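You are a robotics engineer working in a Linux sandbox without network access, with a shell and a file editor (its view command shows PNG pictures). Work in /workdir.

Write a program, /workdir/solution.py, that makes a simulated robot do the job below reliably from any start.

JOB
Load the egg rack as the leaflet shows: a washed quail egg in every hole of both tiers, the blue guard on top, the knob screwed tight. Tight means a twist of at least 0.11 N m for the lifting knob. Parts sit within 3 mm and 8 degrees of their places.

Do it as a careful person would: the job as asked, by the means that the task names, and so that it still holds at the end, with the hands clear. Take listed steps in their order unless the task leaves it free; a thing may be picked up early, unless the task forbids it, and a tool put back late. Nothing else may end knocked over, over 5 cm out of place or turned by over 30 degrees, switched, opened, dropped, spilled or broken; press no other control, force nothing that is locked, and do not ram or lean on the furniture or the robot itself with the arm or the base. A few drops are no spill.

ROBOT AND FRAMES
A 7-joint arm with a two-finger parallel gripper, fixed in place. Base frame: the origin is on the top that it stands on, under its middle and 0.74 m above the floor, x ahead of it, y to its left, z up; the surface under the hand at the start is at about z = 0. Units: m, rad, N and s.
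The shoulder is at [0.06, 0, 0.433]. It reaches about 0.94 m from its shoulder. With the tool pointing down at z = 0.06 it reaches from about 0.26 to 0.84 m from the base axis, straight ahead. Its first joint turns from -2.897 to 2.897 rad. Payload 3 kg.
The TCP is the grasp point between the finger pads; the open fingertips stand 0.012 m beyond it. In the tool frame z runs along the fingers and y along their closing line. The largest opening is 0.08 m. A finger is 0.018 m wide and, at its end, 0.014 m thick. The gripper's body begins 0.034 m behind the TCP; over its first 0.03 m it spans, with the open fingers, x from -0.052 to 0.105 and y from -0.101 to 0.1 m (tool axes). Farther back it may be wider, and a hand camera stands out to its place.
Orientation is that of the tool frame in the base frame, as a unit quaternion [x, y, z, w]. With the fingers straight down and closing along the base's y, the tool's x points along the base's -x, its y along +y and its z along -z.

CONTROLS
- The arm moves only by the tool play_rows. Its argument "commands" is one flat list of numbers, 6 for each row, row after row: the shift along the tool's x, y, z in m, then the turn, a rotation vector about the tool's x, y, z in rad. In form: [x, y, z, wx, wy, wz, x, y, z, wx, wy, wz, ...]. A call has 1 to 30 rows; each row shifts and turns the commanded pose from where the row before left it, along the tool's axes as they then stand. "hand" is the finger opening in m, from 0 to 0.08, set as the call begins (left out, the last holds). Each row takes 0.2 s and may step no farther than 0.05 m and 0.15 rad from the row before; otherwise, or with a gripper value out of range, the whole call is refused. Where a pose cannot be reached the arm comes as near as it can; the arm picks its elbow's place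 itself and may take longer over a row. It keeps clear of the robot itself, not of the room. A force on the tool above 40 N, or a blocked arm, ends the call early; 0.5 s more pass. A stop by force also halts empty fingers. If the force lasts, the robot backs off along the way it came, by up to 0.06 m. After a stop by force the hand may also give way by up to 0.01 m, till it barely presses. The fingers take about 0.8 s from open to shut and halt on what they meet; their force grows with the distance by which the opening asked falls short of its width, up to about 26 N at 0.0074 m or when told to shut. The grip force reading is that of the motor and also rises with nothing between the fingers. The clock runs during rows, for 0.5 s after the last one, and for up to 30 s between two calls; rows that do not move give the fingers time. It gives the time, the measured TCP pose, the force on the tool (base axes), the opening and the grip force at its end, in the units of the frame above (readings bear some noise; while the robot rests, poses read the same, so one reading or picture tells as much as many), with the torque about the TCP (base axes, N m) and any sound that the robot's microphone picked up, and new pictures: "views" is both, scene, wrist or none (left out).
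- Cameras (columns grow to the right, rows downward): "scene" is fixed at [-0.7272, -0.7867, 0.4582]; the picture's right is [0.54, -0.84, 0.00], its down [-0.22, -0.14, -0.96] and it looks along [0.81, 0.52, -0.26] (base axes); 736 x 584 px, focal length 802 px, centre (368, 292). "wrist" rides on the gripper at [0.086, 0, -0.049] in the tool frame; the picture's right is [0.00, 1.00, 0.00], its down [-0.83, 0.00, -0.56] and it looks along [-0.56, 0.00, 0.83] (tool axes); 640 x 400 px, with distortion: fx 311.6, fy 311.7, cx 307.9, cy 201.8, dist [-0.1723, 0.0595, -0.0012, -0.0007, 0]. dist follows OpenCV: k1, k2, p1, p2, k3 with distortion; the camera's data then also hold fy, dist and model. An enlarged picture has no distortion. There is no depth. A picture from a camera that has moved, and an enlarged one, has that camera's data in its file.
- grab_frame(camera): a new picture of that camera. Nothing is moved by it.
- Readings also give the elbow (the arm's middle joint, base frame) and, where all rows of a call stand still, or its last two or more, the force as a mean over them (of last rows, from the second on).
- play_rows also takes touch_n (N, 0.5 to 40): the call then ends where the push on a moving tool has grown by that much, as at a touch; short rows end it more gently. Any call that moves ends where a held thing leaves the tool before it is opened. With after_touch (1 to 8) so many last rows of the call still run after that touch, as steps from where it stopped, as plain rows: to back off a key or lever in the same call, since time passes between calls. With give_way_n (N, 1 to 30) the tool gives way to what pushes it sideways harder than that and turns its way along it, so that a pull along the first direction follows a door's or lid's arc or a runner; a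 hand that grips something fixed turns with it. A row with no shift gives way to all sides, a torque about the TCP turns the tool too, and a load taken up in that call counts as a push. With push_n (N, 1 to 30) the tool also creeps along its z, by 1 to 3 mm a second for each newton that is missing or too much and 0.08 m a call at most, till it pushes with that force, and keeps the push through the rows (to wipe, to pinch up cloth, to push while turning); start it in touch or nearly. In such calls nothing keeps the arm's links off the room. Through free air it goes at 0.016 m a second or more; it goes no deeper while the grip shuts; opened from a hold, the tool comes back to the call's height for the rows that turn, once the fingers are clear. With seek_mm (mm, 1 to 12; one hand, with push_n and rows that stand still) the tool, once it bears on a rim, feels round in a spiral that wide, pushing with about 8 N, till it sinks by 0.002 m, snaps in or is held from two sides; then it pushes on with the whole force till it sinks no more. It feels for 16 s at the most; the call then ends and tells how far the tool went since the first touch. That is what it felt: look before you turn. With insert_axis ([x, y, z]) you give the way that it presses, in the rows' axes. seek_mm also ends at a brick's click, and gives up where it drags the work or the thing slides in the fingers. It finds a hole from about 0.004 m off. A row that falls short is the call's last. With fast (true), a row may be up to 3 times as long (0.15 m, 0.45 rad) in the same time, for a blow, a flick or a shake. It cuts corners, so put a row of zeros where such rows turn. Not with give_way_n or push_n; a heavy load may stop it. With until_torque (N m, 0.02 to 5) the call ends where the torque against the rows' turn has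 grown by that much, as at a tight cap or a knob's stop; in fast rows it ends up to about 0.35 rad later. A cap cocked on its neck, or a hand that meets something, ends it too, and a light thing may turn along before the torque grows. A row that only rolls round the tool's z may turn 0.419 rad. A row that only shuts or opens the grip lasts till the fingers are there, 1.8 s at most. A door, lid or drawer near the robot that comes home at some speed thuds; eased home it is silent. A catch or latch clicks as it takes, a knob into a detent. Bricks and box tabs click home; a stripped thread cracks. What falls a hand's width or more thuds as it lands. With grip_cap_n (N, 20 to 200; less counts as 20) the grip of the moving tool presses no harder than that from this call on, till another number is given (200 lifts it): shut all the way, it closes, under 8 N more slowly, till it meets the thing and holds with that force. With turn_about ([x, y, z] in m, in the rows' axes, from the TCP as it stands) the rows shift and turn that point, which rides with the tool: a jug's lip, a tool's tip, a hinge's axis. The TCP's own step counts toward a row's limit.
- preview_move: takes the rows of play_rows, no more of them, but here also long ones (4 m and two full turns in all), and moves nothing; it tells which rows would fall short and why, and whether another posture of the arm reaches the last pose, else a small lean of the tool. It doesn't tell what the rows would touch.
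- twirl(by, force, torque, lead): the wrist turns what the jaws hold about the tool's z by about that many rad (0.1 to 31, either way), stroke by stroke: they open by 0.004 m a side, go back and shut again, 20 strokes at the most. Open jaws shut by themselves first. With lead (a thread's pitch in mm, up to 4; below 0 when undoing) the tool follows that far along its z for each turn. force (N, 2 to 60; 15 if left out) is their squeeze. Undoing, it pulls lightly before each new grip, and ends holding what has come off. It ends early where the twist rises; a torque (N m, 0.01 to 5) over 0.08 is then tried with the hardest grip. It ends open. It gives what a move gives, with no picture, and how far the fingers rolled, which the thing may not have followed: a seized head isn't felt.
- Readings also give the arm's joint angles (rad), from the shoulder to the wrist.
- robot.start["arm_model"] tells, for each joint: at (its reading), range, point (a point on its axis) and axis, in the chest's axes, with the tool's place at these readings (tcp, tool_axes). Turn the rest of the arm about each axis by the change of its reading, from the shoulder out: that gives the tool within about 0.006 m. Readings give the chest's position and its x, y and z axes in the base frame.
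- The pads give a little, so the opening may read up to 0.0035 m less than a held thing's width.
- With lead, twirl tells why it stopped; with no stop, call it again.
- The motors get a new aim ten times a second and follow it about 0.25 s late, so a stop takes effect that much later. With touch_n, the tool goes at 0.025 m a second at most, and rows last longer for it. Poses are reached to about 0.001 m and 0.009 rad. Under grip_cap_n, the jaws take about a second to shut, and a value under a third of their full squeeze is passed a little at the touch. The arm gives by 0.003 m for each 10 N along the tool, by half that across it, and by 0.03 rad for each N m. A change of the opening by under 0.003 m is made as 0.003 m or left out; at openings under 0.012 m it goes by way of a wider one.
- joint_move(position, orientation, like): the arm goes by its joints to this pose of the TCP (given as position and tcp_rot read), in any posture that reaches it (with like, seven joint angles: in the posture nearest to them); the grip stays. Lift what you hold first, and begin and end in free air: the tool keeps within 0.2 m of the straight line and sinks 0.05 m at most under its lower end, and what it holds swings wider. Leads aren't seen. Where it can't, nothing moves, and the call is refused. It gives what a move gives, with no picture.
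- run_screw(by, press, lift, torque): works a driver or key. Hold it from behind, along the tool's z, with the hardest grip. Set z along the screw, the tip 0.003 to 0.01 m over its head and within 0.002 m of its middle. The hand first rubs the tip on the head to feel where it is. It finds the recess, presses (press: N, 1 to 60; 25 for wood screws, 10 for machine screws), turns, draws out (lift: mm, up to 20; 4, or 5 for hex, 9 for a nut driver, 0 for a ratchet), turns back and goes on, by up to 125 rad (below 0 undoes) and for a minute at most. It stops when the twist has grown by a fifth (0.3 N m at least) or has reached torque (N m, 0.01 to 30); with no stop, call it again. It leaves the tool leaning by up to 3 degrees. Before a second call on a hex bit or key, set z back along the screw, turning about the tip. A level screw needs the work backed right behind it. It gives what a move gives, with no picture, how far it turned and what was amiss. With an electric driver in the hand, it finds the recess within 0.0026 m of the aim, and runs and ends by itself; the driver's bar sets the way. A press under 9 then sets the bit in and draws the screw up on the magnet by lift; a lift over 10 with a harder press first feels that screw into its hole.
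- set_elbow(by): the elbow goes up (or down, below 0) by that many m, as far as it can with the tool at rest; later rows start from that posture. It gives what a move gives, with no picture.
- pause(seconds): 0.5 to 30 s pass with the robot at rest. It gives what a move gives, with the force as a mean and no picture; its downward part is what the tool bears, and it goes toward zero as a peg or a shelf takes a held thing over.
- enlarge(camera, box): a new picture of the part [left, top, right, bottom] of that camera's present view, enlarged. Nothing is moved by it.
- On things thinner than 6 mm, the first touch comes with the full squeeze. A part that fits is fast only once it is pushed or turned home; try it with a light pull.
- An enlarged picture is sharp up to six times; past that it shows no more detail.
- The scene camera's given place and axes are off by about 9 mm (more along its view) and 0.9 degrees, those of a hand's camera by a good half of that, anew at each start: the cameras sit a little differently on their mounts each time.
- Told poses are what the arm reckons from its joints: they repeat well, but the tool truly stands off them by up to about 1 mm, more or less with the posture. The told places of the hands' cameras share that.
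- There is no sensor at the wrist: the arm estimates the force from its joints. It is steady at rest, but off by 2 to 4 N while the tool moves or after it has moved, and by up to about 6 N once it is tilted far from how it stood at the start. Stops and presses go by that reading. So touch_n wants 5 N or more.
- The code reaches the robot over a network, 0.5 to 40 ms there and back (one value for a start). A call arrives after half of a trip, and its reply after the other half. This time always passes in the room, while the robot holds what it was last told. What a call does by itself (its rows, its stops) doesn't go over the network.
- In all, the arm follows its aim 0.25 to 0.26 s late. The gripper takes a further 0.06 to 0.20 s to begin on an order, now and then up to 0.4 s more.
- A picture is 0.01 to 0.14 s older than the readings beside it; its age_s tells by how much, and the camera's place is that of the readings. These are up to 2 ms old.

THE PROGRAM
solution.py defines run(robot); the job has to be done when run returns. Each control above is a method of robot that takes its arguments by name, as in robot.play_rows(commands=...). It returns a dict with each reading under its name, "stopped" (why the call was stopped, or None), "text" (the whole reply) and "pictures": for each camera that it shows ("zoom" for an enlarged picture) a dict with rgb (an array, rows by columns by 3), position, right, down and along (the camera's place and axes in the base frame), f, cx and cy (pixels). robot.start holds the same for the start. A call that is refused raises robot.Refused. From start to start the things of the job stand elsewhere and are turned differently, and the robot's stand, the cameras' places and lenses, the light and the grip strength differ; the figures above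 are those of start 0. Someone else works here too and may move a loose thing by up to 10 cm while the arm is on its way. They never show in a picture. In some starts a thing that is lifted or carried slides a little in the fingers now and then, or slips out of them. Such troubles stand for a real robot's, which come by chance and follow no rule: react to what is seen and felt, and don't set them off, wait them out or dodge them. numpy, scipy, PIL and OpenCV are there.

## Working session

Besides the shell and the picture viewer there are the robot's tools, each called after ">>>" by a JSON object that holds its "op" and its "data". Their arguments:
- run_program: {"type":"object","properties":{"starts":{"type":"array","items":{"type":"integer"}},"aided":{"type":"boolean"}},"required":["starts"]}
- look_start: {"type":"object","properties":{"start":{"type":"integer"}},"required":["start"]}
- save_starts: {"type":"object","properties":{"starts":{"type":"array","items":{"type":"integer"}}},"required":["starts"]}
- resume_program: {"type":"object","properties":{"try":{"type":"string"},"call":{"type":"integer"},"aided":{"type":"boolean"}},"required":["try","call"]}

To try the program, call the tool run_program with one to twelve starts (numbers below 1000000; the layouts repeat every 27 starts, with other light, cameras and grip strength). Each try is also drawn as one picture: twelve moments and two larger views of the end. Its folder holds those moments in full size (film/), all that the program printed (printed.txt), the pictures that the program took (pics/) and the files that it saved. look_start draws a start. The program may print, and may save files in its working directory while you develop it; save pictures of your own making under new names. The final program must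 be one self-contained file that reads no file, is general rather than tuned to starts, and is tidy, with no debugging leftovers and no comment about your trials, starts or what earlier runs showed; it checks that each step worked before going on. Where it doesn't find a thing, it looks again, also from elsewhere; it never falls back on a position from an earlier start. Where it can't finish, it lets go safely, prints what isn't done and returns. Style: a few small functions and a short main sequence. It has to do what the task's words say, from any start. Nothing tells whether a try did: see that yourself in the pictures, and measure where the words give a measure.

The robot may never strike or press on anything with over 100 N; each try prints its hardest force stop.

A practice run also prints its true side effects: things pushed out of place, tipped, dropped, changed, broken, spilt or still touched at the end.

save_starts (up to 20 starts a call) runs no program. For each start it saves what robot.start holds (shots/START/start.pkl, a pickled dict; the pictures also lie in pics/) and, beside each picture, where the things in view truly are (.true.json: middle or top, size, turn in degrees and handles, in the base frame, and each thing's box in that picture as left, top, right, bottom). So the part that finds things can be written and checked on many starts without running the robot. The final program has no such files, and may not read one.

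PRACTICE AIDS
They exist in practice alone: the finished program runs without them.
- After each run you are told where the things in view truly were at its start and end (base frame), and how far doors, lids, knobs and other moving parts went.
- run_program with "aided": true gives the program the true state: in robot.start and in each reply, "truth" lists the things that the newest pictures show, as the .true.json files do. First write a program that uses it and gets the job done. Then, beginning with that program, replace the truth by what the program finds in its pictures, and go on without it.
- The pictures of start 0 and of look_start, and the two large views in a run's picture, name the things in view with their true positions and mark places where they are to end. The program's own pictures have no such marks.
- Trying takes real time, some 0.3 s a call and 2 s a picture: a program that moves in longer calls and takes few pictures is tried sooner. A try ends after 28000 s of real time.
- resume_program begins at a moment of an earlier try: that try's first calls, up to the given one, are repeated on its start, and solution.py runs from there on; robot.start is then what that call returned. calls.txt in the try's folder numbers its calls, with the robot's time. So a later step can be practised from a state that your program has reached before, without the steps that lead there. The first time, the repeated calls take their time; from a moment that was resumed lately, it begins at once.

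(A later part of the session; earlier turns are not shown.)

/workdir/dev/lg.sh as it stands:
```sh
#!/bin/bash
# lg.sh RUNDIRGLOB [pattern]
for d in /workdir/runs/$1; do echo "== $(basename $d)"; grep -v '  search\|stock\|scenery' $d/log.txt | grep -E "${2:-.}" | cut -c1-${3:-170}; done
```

```bash
cd /workdir; ls; ls runs | tail -20; dev/lg.sh '018*' 'TROUBLE|left the tool|room|post|twirl|REFUSED|set down' 200 | grep -v 'NOTE twirl'
```

```text
build.sh
dev
pics
runs
shots
solution.py
src
src_011
src_014
start0
v
014_start0
014_start1
014_start6
014_start7
015_start0
015_start10
015_start11
015_start3
015_start4
015_start9
016_start9
017_start9
018_start10
018_start12
018_start13
018_start15
018_start16
018_start20
018_start22
018_start23
== 018_start10
 65 post (384.8 130.1 0.0 y21.4 t0.0) 0.58 pic 15,16,17
491   twirl (384.3 130.0 150.3 y48.9 t0.6) 18.68 None
492   twirl (384.0 130.1 147.9 y48.2 t0.7) 34.38 None
493   twirl (383.8 129.6 146.5 y117.7 t0.6) 36.74 the twist at the wrist rose to the torque asked for
== 018_start12
 73 post (275.3 330.7 0.0 y-32.4 t0.0) 0.67 pic 15,16,17
326 TROUBLE the egg stands askew
353 TROUBLE the egg stands askew
550   twirl (275.0 330.8 150.1 y89.0 t0.6) 19.02 None
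551   twirl (275.0 330.9 147.7 y88.7 t0.4) 34.73 None
552   twirl (275.8 330.3 146.9 y178.7 t0.9) 37.09 the twist at the wrist rose to the torque asked for
== 018_start13
 66 post (468.5 90.9 0.0 y-29.6 t0.0) 0.63 pic 15,16,17
486   twirl (468.2 90.3 151.5 y49.9 t0.7) 20.42 None
487   twirl (468.8 91.0 148.0 y49.0 t0.4) 36.13 None
488   twirl (467.5 90.2 147.3 y144.8 t0.5) 37.24 the twist at the wrist rose to the torque asked for
== 018_start15
 70 post (316.1 -140.4 0.0 y-1.3 t0.0) 0.56 pic 15,16,17
 70 room (316.1 -140.4 0.0 y-1.3 t0.0) [26.81 -22.50 0.00] 0.19 [0.89 0.56 -0.78 2.70 -0.41 0.57 -0.52]
 84 TROUBLE can't get a view of the rack
 97 post (275.6 -95.1 0.0 y-8.1 t0.0) 0.67 pic 22,23
 97 room (275.6 -95.1 0.0 y-8.1 t0.0) [32.89 -11.97 0.00] 0.29 [-0.29 0.46 -0.01 2.47 -0.13 0.99 -0.05]
119 post (309.2 -106.0 0.0 y-8.4 t0.0) 0.74 pic 26,27
158 REFUSED joint_move it found no way there; nothing moved
186 REFUSED joint_move it found no way there; nothing moved
216 REFUSED joint_move it found no way there; nothing moved
217 REFUSED joint_move it found no way there; nothing moved
220 REFUSED joint_move it found no way there; nothing moved
438 REFUSED joint_move it found no way there; nothing moved
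439 REFUSED joint_move it found no way there; nothing moved
442 REFUSED joint_move it found no way there; nothing moved
578   twirl (309.4 -106.9 153.0 y-0.6 t0.0) 15.53 None
579   twirl (308.8 -106.8 151.1 y9.6 t0.8) 31.07 None
580   twirl (309.4 -106.9 150.5 y62.3 t0.4) 36.67 the twist at the wrist rose to the torque asked for
== 018_start16
 66 post (299.5 -134.9 0.0 y-3.5 t0.0) 0.64 pic 15,16
 66 room (299.5 -134.9 0.0 y-3.5 t0.0) [30.31 -17.50 0.00] 0.23 [0.12 0.38 -0.14 2.68 -0.89 0.80 -0.14]
 91 post (329.7 -151.9 0.0 y-3.7 t0.0) 0.53 pic 19,20,21
167 TROUBLE the egg stands askew
539 TROUBLE the knob does not go down
550   twirl (329.8 -152.3 152.1 y-0.3 t0.6) 15.53 None
551   twirl (329.8 -152.3 149.8 y-0.7 t0.7) 31.24 None
552   twirl (329.3 -151.9 147.9 y65.5 t0.9) 36.69 the twist at the wrist rose to the torque asked for
== 018_start20
 69 post (311.8 128.9 0.0 y22.3 t0.0) 0.68 pic 15,16,17
 69 room (311.8 128.9 0.0 y22.3 t0.0) [30.31 17.50 0.00] 0.18 [1.39 0.53 -0.50 2.49 -0.20 0.87 -0.39]
 94 post (342.0 145.8 0.0 y21.1 t0.0) 0.70 pic 20,21,22
295 TROUBLE the spacer does not go down
533   twirl (341.6 145.1 151.8 y39.2 t0.4) 9.79 None
534   twirl (341.8 142.0 149.8 y58.1 t0.5) 25.15 None
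535   twirl (339.0 140.7 148.4 y-127.0 t0.9) 37.79 the twist at the wrist rose to the torque asked for
== 018_start22
 65 post (350.7 77.3 0.0 y-5.7 t0.0) 0.56 pic 15,16,17
 65 room (350.7 77.3 0.0 y-5.7 t0.0) [25.00 0.00 0.00] 0.25 [0.91 0.37 -0.15 2.70 -1.14 0.76 -0.13]
 89 post (376.1 77.4 0.0 y-5.6 t0.0) 0.61 pic 20,21,22
341 TROUBLE the egg stands askew
495 TROUBLE the egg stands askew
573 TROUBLE the knob does not go down
586 TROUBLE the knob does not go down
599 TROUBLE the knob does not go down
610 set down (400.8 -193.7 10.0 y0.0 t0.0)
633 TROUBLE the knob does not go down
644   twirl (369.8 76.7 153.5 y39.2 t0.4) 19.72 None
645   twirl (368.1 72.1 151.7 y48.2 t0.8) 35.26 None
646   twirl (367.0 72.0 151.3 y85.1 t0.9) 37.98 the twist at the wrist rose to the torque asked for
    self.travel(postures[costs.argmin()])
    for joints in self.planner().route(posture):
== 018_start23
 66 TROUBLE can't find the rack
 80 post (513.8 -16.1 0.0 y-32.8 t0.0) 0.56 pic 20,21,22
380 TROUBLE the egg stands askew
524 set down (570.1 -274.5 10.0 y-100.0 t0.0)
545   twirl (513.9 -16.1 150.4 y30.0 t0.7) 18.33 None
546   twirl (514.0 -16.2 147.3 y28.8 t0.3) 34.03 None
547   twirl (514.0 -16.0 146.2 y-171.1 t0.6) 37.24 the twist at the wrist rose to the torque asked for
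```

```bash
cd /workdir; wc -l src/*; cat src/a_head.py src/b_shapes.py
```

```text
   80 src/a_head.py
  201 src/b_shapes.py
  235 src/c_vision.py
  246 src/d_arm.py
  236 src/e_cell.py
  313 src/f_job.py
   45 src/z_debug.py
 1356 total
"""Load the egg rack: tier, six eggs, spacer, tier, six eggs, guard, knob.

Lengths are in m, angles in rad, poses are 4x4 matrices. A thing's frame lies in
the middle of its underside, with z up.
"""
from dataclasses import dataclass
from itertools import chain, product
from typing import Callable

import cv2
import numpy as np
from scipy.optimize import least_squares
from scipy.spatial.distance import cdist
from scipy.spatial.transform import Rotation

DEG = np.pi / 180
SIXTH = 60 * DEG
UP = np.array([0.0, 0.0, 1.0])
inv = np.linalg.inv


class Trouble(Exception):
    """A step did not work."""


class Lost(Trouble):
    """A part is not where it was thought to be."""


# ---------------------------------------------------------------- geometry

def frame(position=(0, 0, 0), turn=(0, 0, 0)):
    pose = np.eye(4)
    pose[:3, :3] = Rotation.from_rotvec(turn).as_matrix()
    pose[:3, 3] = position
    return pose


def upright(xy, z, yaw=0.0):
    return frame((xy[0], xy[1], z), (0, 0, yaw))


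def shifted(pose, shift):
    return frame(shift) @ pose


def nudged(pose, step):
    """The pose shifted by step[:3] and turned about its origin by step[3:], in base axes."""
    return frame(pose[:3, 3] + step[:3], step[3:]) @ frame(-pose[:3, 3]) @ pose


def apply(pose, points):
    return np.asarray(points) @ pose[:3, :3].T + pose[:3, 3]


def unit(vector):
    return vector / (np.linalg.norm(vector) + 1e-12)


def yaw_of(pose):
    return np.arctan2(pose[1, 0], pose[0, 0])


def tilt_of(pose):
    return np.arccos(min(1.0, abs(pose[2, 2])))


def apart(a, b):
    """The distance between two poses, as seen from above."""
    return np.linalg.norm(a[:2, 3] - b[:2, 3])


def polar(radius, angle, z=0.0):
    return np.stack(np.broadcast_arrays(radius * np.cos(angle), radius * np.sin(angle), z), -1)


def wrapped(angle, period=2 * np.pi):
    return (angle + period / 2) % period - period / 2


# ---------------------------------------------------------------- the things
# An outline is an array of short strokes, (n, 2, 3), as seen from the point `eye`.

DISCS = {"tier": (0.066, 0.0105), "guard": (0.058, 0.006)}      # radius of the disc and of its holes
HOLE_CIRCLE = 0.046
HEX_CORNER, HEX_TOP, TAPER_TOP, STUD_RADIUS, STUD_TOP = 0.0058, 0.113, 0.119, 0.0029, 0.134
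EGG_RADII, EGG_TAPER = np.array([0.0132, 0.0132, 0.0164]), 0.14        # it stands on its pointed end
EGG_MIDDLE, EGG_PIVOT = 0.017 * UP, 0.0125 * UP         # in a hole, it rocks about its pivot
TRAY_TOP, BOARD_TOP, EGG_ON_BOARD = 0.010, 0.022, 0.013
EGG_IN_TIER = -0.0050                   # an egg's lower end, from its tier's underside
LOWER_SEAT, SPACER_SEAT, UPPER_SEAT, GUARD_SEAT, KNOB_SEAT = 0.024, 0.057, 0.073, 0.106, 0.122


def line(a, b, count=8):
    along = (np.arange(count)[:, None] + [0.5, 0.51]) / count
    return a + along[..., None] * (np.asarray(b) - a)


def polygon(corners, count=8):
    return np.vstack([line(a, b, count) for a, b in zip(corners, np.roll(corners, -1, 0))])


def circle(radius, z, count, eye=None, side=0, middle=(0, 0, 0)):
    """A level circle; side 1 keeps the half nearest to the eye, -1 the farther half."""
    ring = polar(radius, np.linspace(0, 2 * np.pi, count, False)[:, None] + [0, 0.01], z)
    if eye is not None:
        ring = ring[side * np.sum(ring[:, 0, :2] * (eye - middle - ring[:, 0])[:, :2], 1) >= 0]
    return ring + middle


def flanks(radius, low, high, eye, count=8):
    """The two sides of an upright cylinder, where the eye is far enough off its axis."""
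    off = np.inf if eye is None else radius / np.hypot(*eye[:2])
    if off > 0.4:
        return np.zeros((0, 2, 3))
    angles = np.arctan2(eye[1], eye[0]) + np.arccos(off) * np.array([-1, 1])
    return np.vstack([line(polar(radius, a, low), polar(radius, a, high), count) for a in angles])


def disc_outline(name, height):
    radius, hole = DISCS[name]

    def outline(eye):
        corners = np.arange(6) * SIXTH
        return np.vstack([circle(radius, 0.003, 96, eye, -1), polygon(polar(0.0061, corners, height), 4)]
                         + [circle(hole, 0.003, 24, eye, 1, m) for m in polar(HOLE_CIRCLE, corners)])
    return outline


def spacer_outline(eye):
    return np.vstack([circle(0.0115, 0.0155, 48, eye, -1), circle(0.0115, 0.0005, 48, eye, 1),
                      circle(0.0062, 0.0147, 32, eye, 1), flanks(0.0115, 0.001, 0.015, eye, 4)])


def knob_outline(eye):
    steep = eye[2] - 0.03 > 0.85 * np.hypot(*eye[:2])
    return np.vstack([circle(0.017, 0.027, 48, eye, -1) if steep else circle(0.014, 0.030, 48, eye, -1),
                      circle(0.014, 0.030, 16, eye, 1), circle(0.017, 0.0168, 48, eye, 1),
                      flanks(0.017, 0.017, 0.027, eye, 4)])


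def on_shell(directions):
    """The points of an egg's shell that go with these points of a unit ball, from the egg's middle."""
    return directions * EGG_RADII * (1 + EGG_TAPER * directions[..., 2:] * [1, 1, 0])


def egg_outline(eye):
    ray = (eye - EGG_MIDDLE) / EGG_RADII
    distance = np.linalg.norm(ray)
    across = np.linalg.svd(ray[None])[2][1:]
    return on_shell(circle(np.sqrt(1 - distance ** -2), 0, 64)[..., :2] @ across + ray / distance ** 2) + EGG_MIDDLE


def post_outline(eye, low):
    """The stud, and the hexagonal post down to the height `low`."""
    strokes = [circle(0.002, STUD_TOP, 12), flanks(STUD_RADIUS, 0.123, 0.132, eye, 10)]
    for corner in np.arange(6) * SIXTH if low < HEX_TOP else ():
        facing = polar(1, corner + SIXTH * np.array([-0.5, 0.5])) @ eye > HEX_CORNER
        shoulder = polar(HEX_CORNER, corner, HEX_TOP)
        if facing.any():
            strokes += [line(polar(HEX_CORNER, corner, low), shoulder, 12),
                        line(shoulder, polar(STUD_RADIUS, corner, TAPER_TOP), 4)]
        if facing[1]:
            strokes.append(line(shoulder, polar(HEX_CORNER, corner + SIXTH, HEX_TOP), 5))
    return np.vstack(strokes)


def rack_shape(parts):
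    """The rack with these parts on it, whose poses are given in its own frame."""
    discs = [part for part in parts if part.shape in (TIER, GUARD)]
    level = discs[-1].pose[2, 3] if discs else 0.0
    eggs = [part.pose for part in parts if part.shape is EGG and part.pose[2, 3] > level - 0.01]
    bare = max([0.05] + [part.pose[2, 3] + part.shape.height + 0.002 for part in parts if part.shape is not EGG])

    def outline(eye):
        if discs:
            radius, hole = DISCS[discs[-1].shape.name]
            strokes = [circle(radius, level + 0.003, 96, eye, -1)]
            strokes += [circle(hole, level + 0.003, 24, eye, 1, m) for m in polar(HOLE_CIRCLE, np.arange(6) * SIXTH)
                        if eye is not None and not any(np.linalg.norm(egg[:2, 3] - m[:2]) < 0.01 for egg in eggs)]
        else:
            strokes = [circle(0.0695, 0.011, 72, eye, -1), circle(0.0118, 0.0235, 16, eye, -1)]
        if eye is not None:
            strokes += [apply(egg, egg_outline(apply(inv(egg), eye))[::3]) for egg in eggs]
            strokes += [post_outline(eye, bare)] if bare < STUD_TOP else []
        return np.vstack(strokes)

    bulk = [column(0.0075, 0.02, 0.112), column(0.005, 0.117, 0.132)] + [part.bulk() for part in parts]
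    return Shape("rack", outline, np.vstack(bulk), rest=0.0, period=SIXTH, width=0.011, tips=0.042)


def tray_shape(name, length, width, top, rim):
    """A flat tray or board with a rim along its +x side."""
    x, y = length / 2, width / 2
    strokes = np.vstack([line((-x, side, top), (x - 0.008, side, top), 30) for side in (-y, y)]
                        + [line((edge, -y, z), (edge, y, z), 30) for edge, z in ((-x, top), (x, rim))])
    bulk = balls(line((x - 0.003, -y, rim - 0.004), (x - 0.003, y, rim - 0.004), 60)[:, 0], 0.0045)
    return Shape(name, lambda eye: strokes, bulk, rest=0.0, period=2 * np.pi)


def on_leaflet(across, up):
    """A point of the leaflet, which leans back along +x."""
    return np.stack(np.broadcast_arrays(up * 0.5, across, up * 0.866), -1)


def leaflet_outline(eye):
    strokes = [line(on_leaflet(-0.21, s), on_leaflet(0.21, s), 40) for s in (0.001, 0.091, 0.297)]
    if eye is not None:
        strokes += [line(on_leaflet(y, 0), on_leaflet(y, 0.297), 20) for y in (-0.21, 0.21)]
    return np.vstack(strokes)


def column(radius, low, high, xy=(0, 0)):
    """Balls (x, y, z, radius) that fill an upright cylinder."""
    heights = np.linspace(low, high, int((high - low) / radius) + 2)
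    return np.array([(*xy, z, radius) for z in heights])


def balls(points, radius):
    points = np.reshape(points, (-1, 3))
    return np.c_[points, np.full(len(points), radius)]


def disc_bulk(radius, height):
    return np.vstack([column(0.011, 0.008, height - 0.008),
                      balls(polar(radius - 0.002, np.arange(24) * 15 * DEG, 0.0015), 0.002),
                      balls(polar(radius * np.array([[0.4], [0.7]]), np.arange(12) * 30 * DEG, -0.001), 0.0)])


@dataclass(eq=False)
class Shape:
    name: str
    outline: Callable
    bulk: np.ndarray            # balls that the hand has to keep clear of
    rest: float = TRAY_TOP      # the height of its underside where it is kept
    period: float = 0.0         # it looks the same after this turn; 0 if it is round
    height: float = 0.0
    width: float = 0.022        # where it is gripped
    tips: float = 0.0           # how far above its underside the fingertips end
    blot: tuple = ()            # if found by colour: weights of log R, G, B; radius, height, least contrast

    @property
    def opening(self):
        return self.width + (0.006 if self is EGG else 0.012)


TIER = Shape("tier", disc_outline("tier", 0.033), disc_bulk(0.066, 0.033), period=SIXTH, height=0.033, tips=0.018)
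GUARD = Shape("guard", disc_outline("guard", 0.016), disc_bulk(0.058, 0.016), period=SIXTH, height=0.016, tips=0.005)
SPACER = Shape("spacer", spacer_outline, column(0.012, 0.007, 0.009), height=0.016, width=0.023, tips=0.003,
               blot=((1, -1, 0), 0.011, 0.010, 0.2))
KNOB = Shape("knob", knob_outline, column(0.018, 0.015, 0.018), height=0.030, width=0.034, tips=0.014,
             blot=((-0.5, -0.5, 0), 0.017, 0.021, 0.35))
EGG = Shape("egg", egg_outline, np.array([(0, 0, 0.0195, 0.0137), (0, 0, 0.011, 0.011)]),
            rest=EGG_ON_BOARD, height=0.034, width=0.027, tips=0.0108, blot=((1, -1, 0), 0.0135, 0.019, 0.1))
TRAY = tray_shape("tray", 0.282, 0.308, TRAY_TOP, 0.030)
BOARD = tray_shape("egg board", 0.179, 0.220, BOARD_TOP, 0.032)
LEAFLET = Shape("leaflet", leaflet_outline,
                balls(on_leaflet(*np.meshgrid(np.linspace(-0.21, 0.21, 15), np.linspace(0, 0.3, 11))), 0.025),
                rest=0.0, period=2 * np.pi)
WALL = Shape("wall", None, balls((20.15, 0, 0.3), 20.0))        # behind the leaflet, as one huge ball


@dataclass(eq=False)
class Thing:
    shape: Shape
    pose: np.ndarray
    skin: tuple = ()            # an egg's speckles

    def bulk(self):
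        return np.c_[apply(self.pose, self.shape.bulk[:, :3]), self.shape.bulk[:, 3]]


def finger_boxes(opening):
    """Boxes (lower corner, upper corner) round the two fingers, in the tool frame."""
    near = opening / 2
    boxes = [((-0.009, near, -0.009), (0.009, near + 0.014, 0.012)),
             ((-0.010, near + 0.006, -0.016), (0.010, near + 0.020, -0.009)),
             ((-0.011, near + 0.010, -0.036), (0.011, near + 0.027, -0.016))]
    return np.sort([np.multiply(box, (1, side, 1)) for box in boxes for side in (1, -1)], axis=1)
```

```bash
cd /workdir; cat src/c_vision.py src/d_arm.py
```

```text
# ---------------------------------------------------------------- seeing

class View:
    """A picture of the hand's camera, with the fingers masked out."""

    def __init__(self, picture, tool, opening, mount):
        self.rgb = picture["rgb"].astype(np.float32)
        self.focal = np.array([picture["f"], picture.get("fy", picture["f"])])
        self.centre = np.array([picture["cx"], picture["cy"]]) - 0.5
        self.lens = picture.get("dist", np.zeros(5))
        self.tool, self.camera = tool, tool @ mount
        self.free = np.zeros(self.rgb.shape[:2], np.uint8)
        self.free[3:-3, 3:-3] = 1
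        for low, high in finger_boxes(opening) + [[-0.001], [0.001]]:
            self.hide(apply(tool, np.stack(np.meshgrid(*zip(low, high)), -1).reshape(-1, 3)))

    def pixels(self, points, camera=None):
        local = apply(inv(self.camera if camera is None else camera), points)
        x, y = np.moveaxis(np.clip(local[..., :2] / np.maximum(local[..., 2:], 1e-3), -3, 3), -1, 0)
        k1, k2, p1, p2, k3 = self.lens
        r = x * x + y * y
        gain = 1 + r * (k1 + r * (k2 + r * k3))
        return self.centre + self.focal * np.stack([x * gain + 2 * p1 * x * y + p2 * (r + 2 * x * x),
                                                    y * gain + p1 * (r + 2 * y * y) + 2 * p2 * x * y], -1)

    def scale(self, point):
        """Pixels for each metre at this point."""
        return self.focal[0] / np.linalg.norm(point - self.camera[:3, 3])

    def hide(self, points):
        cv2.fillConvexPoly(self.free, cv2.convexHull(np.clip(self.pixels(points), -9e3, 9e3).astype(np.int32)), 0)

    def sample(self, image, pixels):
        return cv2.remap(image, pixels.astype(np.float32), None, cv2.INTER_LINEAR)

    def smoothed(self, sigma):
        return cv2.GaussianBlur(self.rgb, (0, 0), max(0.6, sigma))

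    def from_above(self, grid, z):
        """The picture laid on a level grid of points at the height z, and where it is valid."""
        pixels = self.pixels(np.dstack([grid, np.full(grid.shape[:2], z)]))
        cell = np.linalg.norm(grid[0, 1] - grid[0, 0]) * self.scale(np.r_[grid.mean((0, 1)), z])
        valid = cv2.erode(self.sample(self.free, pixels), np.ones((5, 5)))
        return self.sample(self.smoothed(0.4 * cell), pixels), valid.astype(np.float32)

    def strokes(self, shape, pose):
        """The visible part of a shape's outline: its points, their pixels and their normals."""
        strokes = shape.outline(apply(inv(pose), self.camera[:3, 3]))
        ends = self.pixels(apply(pose, strokes))
        along = ends[:, 1] - ends[:, 0]
        normals = along[:, ::-1] * [-1, 1] / (np.linalg.norm(along, axis=1)[:, None] + 1e-12)
        seen = self.sample(self.free, ends[:, :1])[:, 0] > 0
        return strokes[seen, 0], ends[seen, 0], normals[seen]

    def edges(self, shape, pose, window):
        """For each visible point of the outline, the clearest edge within `window` of it."""
        points, pixels, normals = self.strokes(shape, pose)
        if not len(points):
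            return points, pixels, normals, np.zeros(0), 1.0
        reach = max(2.0, window * self.scale(apply(pose, points.mean(0))))
        steps = np.linspace(-reach, reach, 25)
        across = self.sample(self.smoothed(reach / 10), pixels[:, None] + normals[:, None] * steps[:, None])
        slope = np.linalg.norm(across[:, 2:] - across[:, :-2], axis=2)
        inner = slope[:, 1:-1]
        peaks = inner * (inner >= slope[:, :-2]) * (inner >= slope[:, 2:])
        best = np.argmax(peaks * np.exp(-0.7 * (steps[2:-2] / reach) ** 2), 1)
        before, peak, after = (slope[np.arange(len(best)), best + k] for k in range(3))
        offset = steps[best + 2] + np.clip((before - after) / (before - 2 * peak + after - 1e-6), -1, 1) * reach / 24
        weight = peaks.max(1) / (peaks.max(1) + 1.5)
        return points, pixels + normals * offset[:, None], normals, weight, reach


# The ways in which a thing may differ from a guess: rows of shifts and turns.
LEVEL = np.diag([0.02, 0.02, 0, 0, 0, 0.3])[[0, 1, 5]]
ANY_WAY = np.diag([0.02, 0.02, 0.02, 0.05, 0.05, 0.3])
FINE = (0.002, 0.0015, 0.001, 0.0007, 0.0005)


def fit(shape, pose, views, ways=LEVEL, windows=FINE):
    """Lay the outline on the edges in the views. Gives the pose and the share of it that matches."""
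    ways = ways * [1, 1, 1, 1, 1, shape.period > 0]
    guess, step = pose, np.zeros(len(ways))
    for window in windows:
        matches = [(view, *view.edges(shape, pose, window)) for view in views]

        def misses(step, weighted=True):
            moved = nudged(guess, step @ ways)
            return np.concatenate([np.sum((view.pixels(apply(moved, points)) - pixels) * normals, 1) / reach
                                   * (weight if weighted else 1 / (weight > 0.3).clip(1e-6))
                                   for view, points, pixels, normals, weight, reach in matches])

        step = least_squares(lambda s: np.r_[misses(s), 0.1 * s], step, loss="cauchy", f_scale=0.2, max_nfev=8).x
        pose = nudged(guess, step @ ways)
    return pose, np.sum(abs(misses(step, False)) < 0.35) / max(20, len(misses(step)))


def best_of(fits):
    return max(fits, key=lambda result: result[1])


def scan(shape, poses, views, blur):
    """Of the poses, the one whose outline runs best along the edges in the views."""
    scores = np.zeros(len(poses))
    for view in views:
        image = view.smoothed(blur * view.scale(poses[0][:3, 3]))
        slopes = cv2.Sobel(image, -1, 1, 0), cv2.Sobel(image, -1, 0, 1)
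        faint = 4 * np.median(np.sum(slopes[0] ** 2 + slopes[1] ** 2, 2))
        for k, pose in enumerate(poses):
            _, pixels, normals = view.strokes(shape, pose)
            if len(pixels):
                x, y = (view.sample(slope, pixels[:, None])[:, 0] for slope in slopes)
                across = np.sum((x * normals[:, :1] + y * normals[:, 1:]) ** 2, 1)
                scores[k] += np.sum(across / (np.sum(x * x + y * y, 1) + faint)) / (len(pixels) + 10)
    return poses[scores.argmax()]


def speckles(view, pose, turns=np.eye(3)[None]):
    """For each turn of an egg about its middle: how dark the points of its shell look, and how well each is seen."""
    heights = np.linspace(-1, 1, 1500)
    directions = polar(np.sqrt(1 - heights ** 2), np.arange(1500) * 2.4, heights)
    middle, turns = apply(pose, EGG_MIDDLE), (turns @ pose[:3, :3]).transpose(0, 2, 1)
    fine, coarse = (view.smoothed(blur * view.scale(middle))[..., 0] + 8 for blur in (0.0004, 0.0025))
    pixels = view.pixels(on_shell(directions) @ turns + middle)
    facing = directions @ turns @ unit(view.camera[:3, 3] - middle)
    return (np.clip(view.sample(np.log(fine / coarse), pixels), -0.4, 0.1),
            np.clip((facing - 0.45) * 4, 0, 1) * view.sample(view.free, pixels))


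def follow_speckles(skin, view, pose):
    """An egg's pose, turned about its middle till its speckles agree with those seen before."""
    for step, count in ((4, 5), (1.5, 3), (1, 3), (0.5, 3), (0.5, 3)):
        ticks = np.arange(-count, count + 1) * step * DEG
        turns = np.stack(np.meshgrid(ticks, ticks, ticks[count - 2:count + 3]), -1).reshape(-1, 3)
        seen, weight = speckles(view, pose, Rotation.from_rotvec(turns).as_matrix())
        weight = weight * skin[1] + 1e-9
        a, b = (x - np.sum(x * weight, 1, keepdims=True) / weight.sum(1, keepdims=True) for x in (seen, skin[0]))
        scores = np.sum(a * b * weight, 1) / np.sqrt(np.sum(a * a * weight, 1) * np.sum(b * b * weight, 1) + 1e-9)
        middle = apply(pose, EGG_MIDDLE)
        pose = fit(EGG, frame(middle, turns[scores.argmax()]) @ frame(-middle) @ pose, [view], windows=FINE[2:])[0]
    log('  speckles', scores.max(), pose) #DBG
    return pose


def round_about(pose, span, axes=np.eye(3)[:2]):
    """The pose shifted all over a small square."""
    ticks = np.linspace(-span, span, 13)
    return [shifted(pose, a * axes[0] + b * axes[1]) for a in ticks for b in ticks]


def outline_scores(shape, view, grid, yaws):
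    """How well the shape's level edges match the picture, for each yaw and point of the grid."""
    cell = np.linalg.norm(grid[0, 1] - grid[0, 0])
    outline = shape.outline(None)
    half = int(np.linalg.norm(outline[..., :2], axis=2).max() / cell) + 3
    levels = outline[:, 0, 2].round(4)
    scores = np.zeros((len(yaws), *grid.shape[:2]), np.float32)
    for level in np.unique(levels):
        image, valid = view.from_above(grid, shape.rest + level)
        slope = cv2.Sobel(image, -1, 1, 0) + 1j * cv2.Sobel(image, -1, 0, 1)
        field = np.sum(slope ** 2, 2) / (np.sum(abs(slope) ** 2, 2) + 1500) * valid
        field = cv2.GaussianBlur(np.dstack([field.real, field.imag]).astype(np.float32), (0, 0), 0.7)
        field = cv2.copyMakeBorder(field, half, half, half, half, cv2.BORDER_CONSTANT)
        for score, yaw in zip(scores, yaws):
            ends = outline[levels == level, :, :2] @ [1, 1j] * np.exp(1j * yaw) / cell + half * (1 + 1j)
            normal = -np.exp(2j * np.angle(ends[:, 1] - ends[:, 0]))
            pattern = np.zeros((2 * half + 1, 2 * half + 1, 2), np.float32)
            np.add.at(pattern, (np.rint(ends[:, 0].imag).astype(int), np.rint(ends[:, 0].real).astype(int)),
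                      np.c_[normal.real, normal.imag])
            score += cv2.matchTemplate(field, pattern, cv2.TM_CCORR) / len(outline)
    return scores


def blot_scores(shape, view, grid):
    """How much the colour at each point of the grid stands out from that on nearly all sides of it."""
    weights, radius, height, _ = shape.blot
    radius /= np.linalg.norm(grid[0, 1] - grid[0, 0])
    image, valid = view.from_above(grid, shape.rest + height)
    tint = (np.log(image + 12) @ weights).astype(np.float32)
    middle = cv2.GaussianBlur(tint, (0, 0), 0.45 * radius)
    around = np.where(valid, cv2.GaussianBlur(tint, (0, 0), 0.2 * radius), 9)
    sides = [np.roll(around, np.rint(shift[:2]).astype(int), (0, 1))
             for shift in polar(1.75 * radius, np.arange(12) * 30 * DEG)]
    return ((middle - np.sort(sides, 0)[-2]) * valid)[None]


def search(shape, views, middle, span, cell, count=1, yaws=None, taken=()):
    """The best places for a shape within `span` of `middle`, apart from the discs (xy, radius) taken."""
    size = 2.2 * shape.blot[1] if shape.blot else np.linalg.norm(shape.outline(None)[..., :2], axis=2).max()
    ticks = np.arange(-span - size, span + size, cell)
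    grid = np.dstack(np.meshgrid(ticks, ticks)) + middle[:2]
    if yaws is None:
        yaws = np.arange(0, shape.period or 1e-6, 5 * DEG)
    scores = np.max([blot_scores(shape, view, grid) if shape.blot else outline_scores(shape, view, grid, yaws)
                     for view in views], 0)
    best, found = scores.max(0) * (abs(grid - middle[:2]).max(2) <= span), []
    for _ in range(count):
        for xy, radius in taken:
            best[np.linalg.norm(grid - xy, axis=2) < radius] = 0
        at = np.unravel_index(best.argmax(), best.shape)
        if best[at] < (shape.blot[3] if shape.blot else 0.15):
            break
        found.append(upright(grid[at], shape.rest, yaws[scores[(slice(None), *at)].argmax()]))
        log('  search', shape.name, float(best[at]), found[-1]) #DBG
        taken = [(grid[at], 0.025 if shape.blot else 0.1)]
    return found


def mount_error_from(thing, views):
    """The offset of the camera on its mount that makes the views of one disc agree."""
    sightings = []
    for view in views:
        pose = search(thing.shape, [view], thing.pose[:3, 3], 0.03, 0.001)
        if not pose:
            continue
        pose, match = fit(thing.shape, pose[0], [view], ANY_WAY, (0.004, 0.004, 0.003) + FINE)
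        points = view.strokes(thing.shape, pose)[0]
        if match > 0.6:
            turn = wrapped(yaw_of(thing.pose) - yaw_of(pose), SIXTH) + yaw_of(pose) - yaw_of(thing.pose)
            sightings.append((view, apply(frame(turn=-turn * UP), points), view.pixels(apply(pose, points))))
    if len(sightings) < 4:
        raise Trouble("too few good views to check the camera by")

    def misses(x):
        pose = nudged(thing.pose, np.r_[x[6:8], 0, 0, 0, x[8]])
        return np.concatenate([(view.pixels(apply(pose, points), view.camera @ frame(x[:3], x[3:6])) - pixels).ravel()
                               / view.scale(pose[:3, 3]) for view, points, pixels in sightings]
                              + [0.4 * x[:3], 0.2 * x[3:6]]) * 1000

    result = least_squares(misses, np.zeros(9), x_scale=0.001)
    if np.sqrt(np.mean(result.fun ** 2)) > 0.7:
        raise Trouble("the views of the " + thing.shape.name + " do not agree")
    log('calib rms', np.sqrt(np.mean(result.fun ** 2)), len(sightings), result.x[:3] * 1000, result.x[3:6] / DEG) #DBG
    return frame(result.x[:3], result.x[3:6])


# ---------------------------------------------------------------- the arm

SHOULDER = np.array([0.06, 0.0])
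STAND = np.array([(-0.21, -0.135), (0.147, 0.205)])          # corners of the plate that carries the arm
PAD = np.array([0.0, 0.0, 0.003])                            # the middle of the pads, in the tool frame
HAND_BOXES = np.array([((-0.021, -0.103, -0.060), (0.021, 0.103, -0.034)),      # body
                       ((-0.030, -0.103, -0.107), (0.030, 0.103, -0.060)),
                       ((-0.053, -0.018, -0.085), (-0.020, 0.018, -0.046)),     # box on its back
                       ((0.078, -0.014, -0.084), (0.113, 0.014, -0.049)),       # camera
                       ((0.020, -0.006, -0.100), (0.050, 0.006, -0.080)),       # its bracket
                       ((0.050, -0.006, -0.092), (0.080, 0.006, -0.068)),
                       ((-0.045, -0.045, -0.107), (0.045, 0.045, -0.098)),      # flange
                       ((-0.060, -0.103, -0.150), (0.050, 0.103, -0.107)),
                       ((-0.048, -0.048, -0.260), (0.048, 0.048, -0.150))])
STAND_BULK = np.vstack([balls(polygon(np.array([(-0.2, -0.125, 0.085), (0.137, -0.125, 0.085),
                                                (0.137, 0.195, 0.085), (-0.2, 0.195, 0.085)]), 24)[:, 0], 0.02),
                        column(0.04, 0.12, 0.9, (-0.16, 0.167))])
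TRUNK_BULK = np.vstack([column(0.072, 0.13, 0.3, SHOULDER), column(0.095, 0.36, 0.44, SHOULDER)])
POSTURES = [(0, 0), (1, 0), (-1, 0), (0.4, 1.9), (-0.4, -1.9)]      # first guesses for the 3rd and 5th joint
TRAVEL_HEIGHT = 0.195
CHANCE = np.random.default_rng(0)


def attitude(yaw, lean):
    """The tool's turn. Its camera looks toward `yaw`, and the hand's top leans that way by `lean`."""
    return frame(turn=yaw * UP) @ frame(turn=(0, lean + np.pi, 0))


def box_gaps(tools, boxes, bulk):
    """For each tool pose, the least gap between the hand's boxes and the balls."""
    local = np.einsum("nbi,nij->nbj", bulk[:, :3] - tools[:, None, :3, 3], tools[:, :3, :3]).astype(np.float32)
    gaps = [np.linalg.norm(local - np.clip(local, low, high), axis=2) for low, high in boxes.astype(np.float32)]
    return np.min(np.min(gaps, 0) - bulk[:, 3], 1, initial=1.0)


def ball_gaps(centres, radii, bulk):
    """For each set of balls, (n, m, 3), the least gap to the other balls."""
    gaps = cdist(centres.reshape(-1, 3), bulk[:, :3]) - bulk[:, 3]
    return np.min(gaps.min(1, initial=1.0).reshape(len(centres), -1) - radii, 1)


def joint_rates(tools, pivots, axes):
    """How each joint shifts and turns the tool."""
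    return np.dstack([np.cross(axes, tools[:, None, :3, 3] - pivots), 0.3 * axes])


class Arm:
    """The robot's moves, and the model of its joints."""

    def __init__(self, robot):
        self.robot = robot
        self.note(robot.start)
        model, chest = robot.start["arm_model"], np.array(robot.start["chest position"])
        self.home, self.home_pose = np.array(model["at"]), self.pose
        self.low, self.high = np.array(model["range"]).T
        self.pivots = model["point"] + chest
        self.axes = model["axis"] / np.linalg.norm(model["axis"], axis=1)[:, None]

    def note(self, reply):
        self.pose = frame(reply["position"], Rotation.from_quat(reply["tcp_rot"]).as_rotvec())
        self.joints, self.opening = np.array(reply["joint angles"]), reply["grip_width"]
        self.force = np.array(reply["wrist_force"])
        return reply

    def forward(self, joints):
        """For rows of joint angles: the tool's poses, and each joint's pivot and axis."""
        links, pivots, axes = np.tile(np.eye(4), (len(joints), 1, 1)), [], []
        for angles, pivot, axis in zip((joints - self.home).T[..., None, None], self.pivots, self.axes):
            pivots.append(links[:, :3, :3] @ pivot + links[:, :3, 3])
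            axes.append(links[:, :3, :3] @ axis)
            cross = np.cross(np.eye(3), axis)
            links[:, :3, :3] = links[:, :3, :3] @ (np.eye(3) + np.sin(angles) * cross
                                                   + (1 - np.cos(angles)) * (cross @ cross))
            links[:, :3, 3] = pivots[-1] - links[:, :3, :3] @ pivot
        return links @ self.home_pose, np.stack(pivots, 1), np.stack(axes, 1)

    def inverse(self, goals, joints, rounds, ease=1.0):
        """Joint angles for the goals, from the given ones on and away from their stops; and which arrive."""
        for left in range(rounds, 0, -1):
            tools, pivots, axes = self.forward(joints)
            turn = Rotation.from_matrix(goals[:, :3, :3] @ tools[:, :3, :3].transpose(0, 2, 1))
            error = np.c_[goals[:, :3, 3] - tools[:, :3, 3], 0.3 * turn.as_rotvec()][..., None]
            rates = joint_rates(tools, pivots, axes)
            push = (0.6 * (np.exp((self.low - joints) / 0.12) - np.exp((joints - self.high) / 0.12))
                    - joints * [0, 0, 0.08, 0, 0, 0, 0])[..., None] * ease * (left > 4)
            back = rates.transpose(0, 2, 1)
            step = (push + rates @ np.linalg.solve(back @ rates + 1e-4 * np.eye(6), error - back @ push))[..., 0]
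            joints = np.clip(joints + step / np.maximum(1, abs(step).max(1) / 0.4)[:, None], self.low, self.high)
        return joints, np.linalg.norm(error[..., 0], axis=1) < 0.0005

    def links(self, joints):
        """Balls along the wrist and the forearm: their centres for each posture, and their radii."""
        _, pivots, axes = self.forward(joints)
        elbow, wrist, side = pivots[:, 3], pivots[:, 5], axes[:, 5]
        up = -axes[:, 4]
        centres = [pivots[:, 6] - 0.1 * axes[:, 6], wrist, wrist + 0.075 * side, wrist + 0.1 * up + 0.07 * side,
                   wrist + 0.2 * up + 0.03 * side, wrist + 0.32 * up, elbow]
        return np.stack(centres, 1), np.array([0.06, 0.06, 0.055, 0.045, 0.06, 0.07, 0.1])

    def shoulder_gaps(self, joints):
        """How much nearer the wrist and the hand may come to the shoulder's housing."""
        tools, pivots, axes = self.forward(joints)
        housing = pivots[:, 1, None] + axes[:, 1, None] * [[-0.065], [0], [0.065]]
        centres, radii = self.links(joints)
        wrist = np.linalg.norm(centres[:, :3, None] - housing[:, None], axis=3).min(2) - radii[:3] - 0.1
        local = np.einsum("nbi,nij->nbj", housing - tools[:, None, :3, 3], tools[:, :3, :3])[:, :, None]
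        hand = np.linalg.norm(local - np.clip(local, HAND_BOXES[:, 0], HAND_BOXES[:, 1]), axis=3) - 0.075
        return np.minimum(wrist.min(1), hand.min((1, 2)))

    def rows(self, goals, step=0.03):
        rows, pose = [], self.pose
        for goal in goals:
            change = inv(pose) @ goal
            turn = Rotation.from_matrix(change[:3, :3]).as_rotvec()
            count = int(max(np.linalg.norm(change[:3, 3]) / step, np.linalg.norm(turn) / 0.12)) + 1
            rows += [np.r_[Rotation.from_rotvec(-turn * k / count).apply(change[:3, 3]), turn] / count
                     for k in range(count)]
            pose = goal
        return np.array(rows)

    def reaches(self, goals):
        commands = self.rows(goals, 0.03)[:30].ravel().tolist()
        return "would fall short" not in self.robot.preview_move(commands=commands)["text"]

    def move(self, *goals, step=0.03, **options):
        """Go through the goals on straight lines. Tells why the move was stopped, if it was."""
        rows = self.rows(goals, step)
        for first in range(0, len(rows), 30):
            reply = self.note(self.robot.play_rows(commands=rows[first:first + 30].ravel().tolist(), **options))
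            if reply["stopped"]:
                return reply["stopped"]

    def grip(self, opening, **options):
        self.note(self.robot.play_rows(commands=[0.0] * 6, hand=opening, **options))

    def swing(self, joints, halvings=3):
        """Go to a posture on a straight line of the joints. Tells why the move was stopped, if it was."""
        if abs(joints - self.joints)[:6].max() < 1.3 or not halvings:
            goal = self.forward(joints[None])[0][0]
            try:
                return self.note(self.robot.joint_move(
                    position=goal[:3, 3].tolist(), orientation=Rotation.from_matrix(goal[:3, :3]).as_quat().tolist(),
                    like=joints.tolist()))["stopped"]
            except self.robot.Refused:
                if not halvings:
                    return self.move(goal)
        return self.swing((self.joints + joints) / 2, halvings - 1) or self.swing(joints, halvings - 1)


class Planner:
    """Rates ways of the tool by how clear they keep of the things, the room and the joints' stops."""

    def __init__(self, arm, things, opening, load, whim):
        self.arm, self.load, self.whim = arm, load, whim
        self.boxes = np.vstack([HAND_BOXES, finger_boxes(opening)])
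        self.small = np.vstack([np.zeros((0, 4))] + [t.bulk() for t in things if t.shape not in (LEAFLET, WALL)])
        self.room = np.vstack([STAND_BULK] + [t.bulk() for t in things if t.shape in (LEAFLET, WALL)])

    def hand_risk(self, tools):
        """1 is a touch."""
        corners = np.vstack([np.stack(np.meshgrid(*box.T), -1).reshape(-1, 3) for box in HAND_BOXES])
        lowest = (tools[:, 2, :3] @ corners.T).min(1) + tools[:, 2, 3]
        middle = tools[:, :3, 3].mean(0)
        span = np.linalg.norm(tools[:, :3, 3] - middle, axis=1).max()
        small, room = (bulk[np.linalg.norm(bulk[:, :3] - middle, axis=1) - bulk[:, 3] < span + reach]
                       for bulk, reach in ((self.small, 0.19), (np.vstack([self.room, TRUNK_BULK]), 0.3)))
        return np.max([np.exp(-(box_gaps(tools, self.boxes, small) - 0.0005) / 0.003),
                       np.exp(-(box_gaps(tools, self.boxes, room) - 0.003) / 0.012),
                       np.exp(-(lowest - 0.018) / 0.003)], 0)

    def arm_risk(self, joints):
        centres, radii = self.arm.links(joints)
        gaps = [ball_gaps(centres, radii, np.vstack([self.room, self.small[::3]])) - 0.005,
                ball_gaps(centres[:, :3], radii[:3], TRUNK_BULK), self.arm.shoulder_gaps(joints),
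                np.min(centres[..., 2] - radii, 1) - 0.03]
        stops = np.minimum(joints - self.arm.low, self.arm.high - joints).min(1)
        return np.maximum(np.exp(-np.min(gaps, 0) / 0.015), np.exp(-(stops - 0.03) / 0.08))

    def working_risk(self, joints):
        """As arm_risk, and the arm has to be able to move the tool every way."""
        agility = np.linalg.svd(joint_rates(*self.arm.forward(joints)), compute_uv=False)[:, -1]
        return np.maximum(self.arm_risk(joints), np.exp(-(agility - 0.02) / 0.025))

    def rate(self, ways):
        """The cost of each way, (n, k, 4, 4), infinite if it can't be gone; and the posture to begin it in."""
        ways = np.array(ways)
        costs, postures = np.full(len(ways), np.inf), np.zeros((len(ways), 7))
        risks = self.hand_risk(ways.reshape(-1, 4, 4)).reshape(len(ways), -1).max(1)
        clear = np.repeat(np.flatnonzero(risks < 1), len(POSTURES))
        if not len(clear):
            return costs, postures
        first = ways[clear, 0]
        azimuth = np.arctan2(*(first[:, :2, 3] - SHOULDER).T[::-1])
        elbow, wrist = np.resize(POSTURES, (len(clear), 2)).T
        roll = wrapped(azimuth - np.arctan2(-first[:, 0, 1], first[:, 1, 1]) - 0.8 * wrist + 0.8) - 0.8
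        joints = np.stack(np.broadcast_arrays(azimuth - elbow, 0.4, elbow, 2.3, wrist, 0.7 - 0.3 * abs(wrist), roll), 1)
        begin, arrived = self.arm.inverse(first, np.clip(joints, self.arm.low, self.arm.high), 30)
        joints, risk = begin, self.working_risk(begin)
        for goals in ways[clear].transpose(1, 0, 2, 3)[1:]:
            joints, there = self.arm.inverse(goals, joints, 8, 0.3)
            arrived, risk = arrived & there, np.maximum(risk, self.working_risk(joints))
        total = (2 * risks[clear] + risk + 0.06 * abs(begin[:, [2, 4]]).sum(1)
                 + 0.05 * abs(begin - self.arm.joints).max(1) + self.whim * CHANCE.random(len(ways))[clear])
        for k in np.flatnonzero(arrived & (risk < 1)):
            if total[k] < costs[clear[k]]:
                costs[clear[k]], postures[clear[k]] = total[k], begin[k]
        return costs, postures

    def clear(self, first, last):
        """Whether the risk on a straight line of the joints is small, or no more than at its start."""
        joints = np.linspace(first, last, 4 + int(abs(last - first).max() * 14))
        tools = self.arm.forward(joints)[0]
        gaps = box_gaps(tools, self.boxes, self.small)
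        if self.load is not None:
            centres = np.einsum("nij,bj->nbi", tools[:, :3, :3], self.load[:, :3]) + tools[:, None, :3, 3]
            gaps = np.min([gaps, centres[..., 2].min(1) - 0.03,
                           ball_gaps(centres, self.load[:, 3], np.vstack([self.small, self.room, TRUNK_BULK]))], 0)
        risks = np.array([self.hand_risk(tools), self.arm_risk(joints), np.exp(-(gaps - 0.012) / 0.02)])
        return np.all(risks <= np.maximum(0.7, 1.05 * risks[:, :1]))

    def way_up(self, joints):
        """From this posture to the height for travel, if the way is clear."""
        tool = self.arm.forward(joints[None])[0]
        rise = TRAVEL_HEIGHT - tool[0, 2, 3]
        (above,), (arrived,) = self.arm.inverse(shifted(tool, rise * UP), joints[None], 10, 0.3)
        return [joints, above] if rise > 0.015 and arrived and self.clear(joints, above) else [joints]

    def route(self, goal):
        """Postures that lead to the goal: ways branch out from both ends toward high postures till two meet."""
        trees = [[self.way_up(end)] for end in (self.arm.joints, goal)]
        for turn in range(400):
            way = trees[turn % 2][-1]
            if turn:
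                target = self.arm.joints + CHANCE.random(7) * (goal - self.arm.joints)
                target = target * [1, 0, 0.3, 0, 1, 0, 1] + [0, 0, 0, 2.3, 0, 0.8, 0] + CHANCE.normal(0, 0.25, 7)
                way = min(trees[turn % 2], key=lambda known: np.linalg.norm(known[-1] - target))
                way = way + [way[-1] + (target - way[-1]) * CHANCE.uniform(0.15, 1)]
                if not self.clear(*way[-2:]):
                    continue
                trees[turn % 2].append(way)
            other = min(trees[1 - turn % 2], key=lambda known: np.linalg.norm(known[-1] - way[-1]))
            if all(self.clear(end, (way[-1] + other[-1]) / 2) for end in (way[-1], other[-1])):
                log('  route', turn, len(way + other)) if turn > 20 else 0 #DBG
                return (other + way[::-1] if turn % 2 else way + other[::-1])[1:]
        raise Trouble("there is no clear way for the arm")
```

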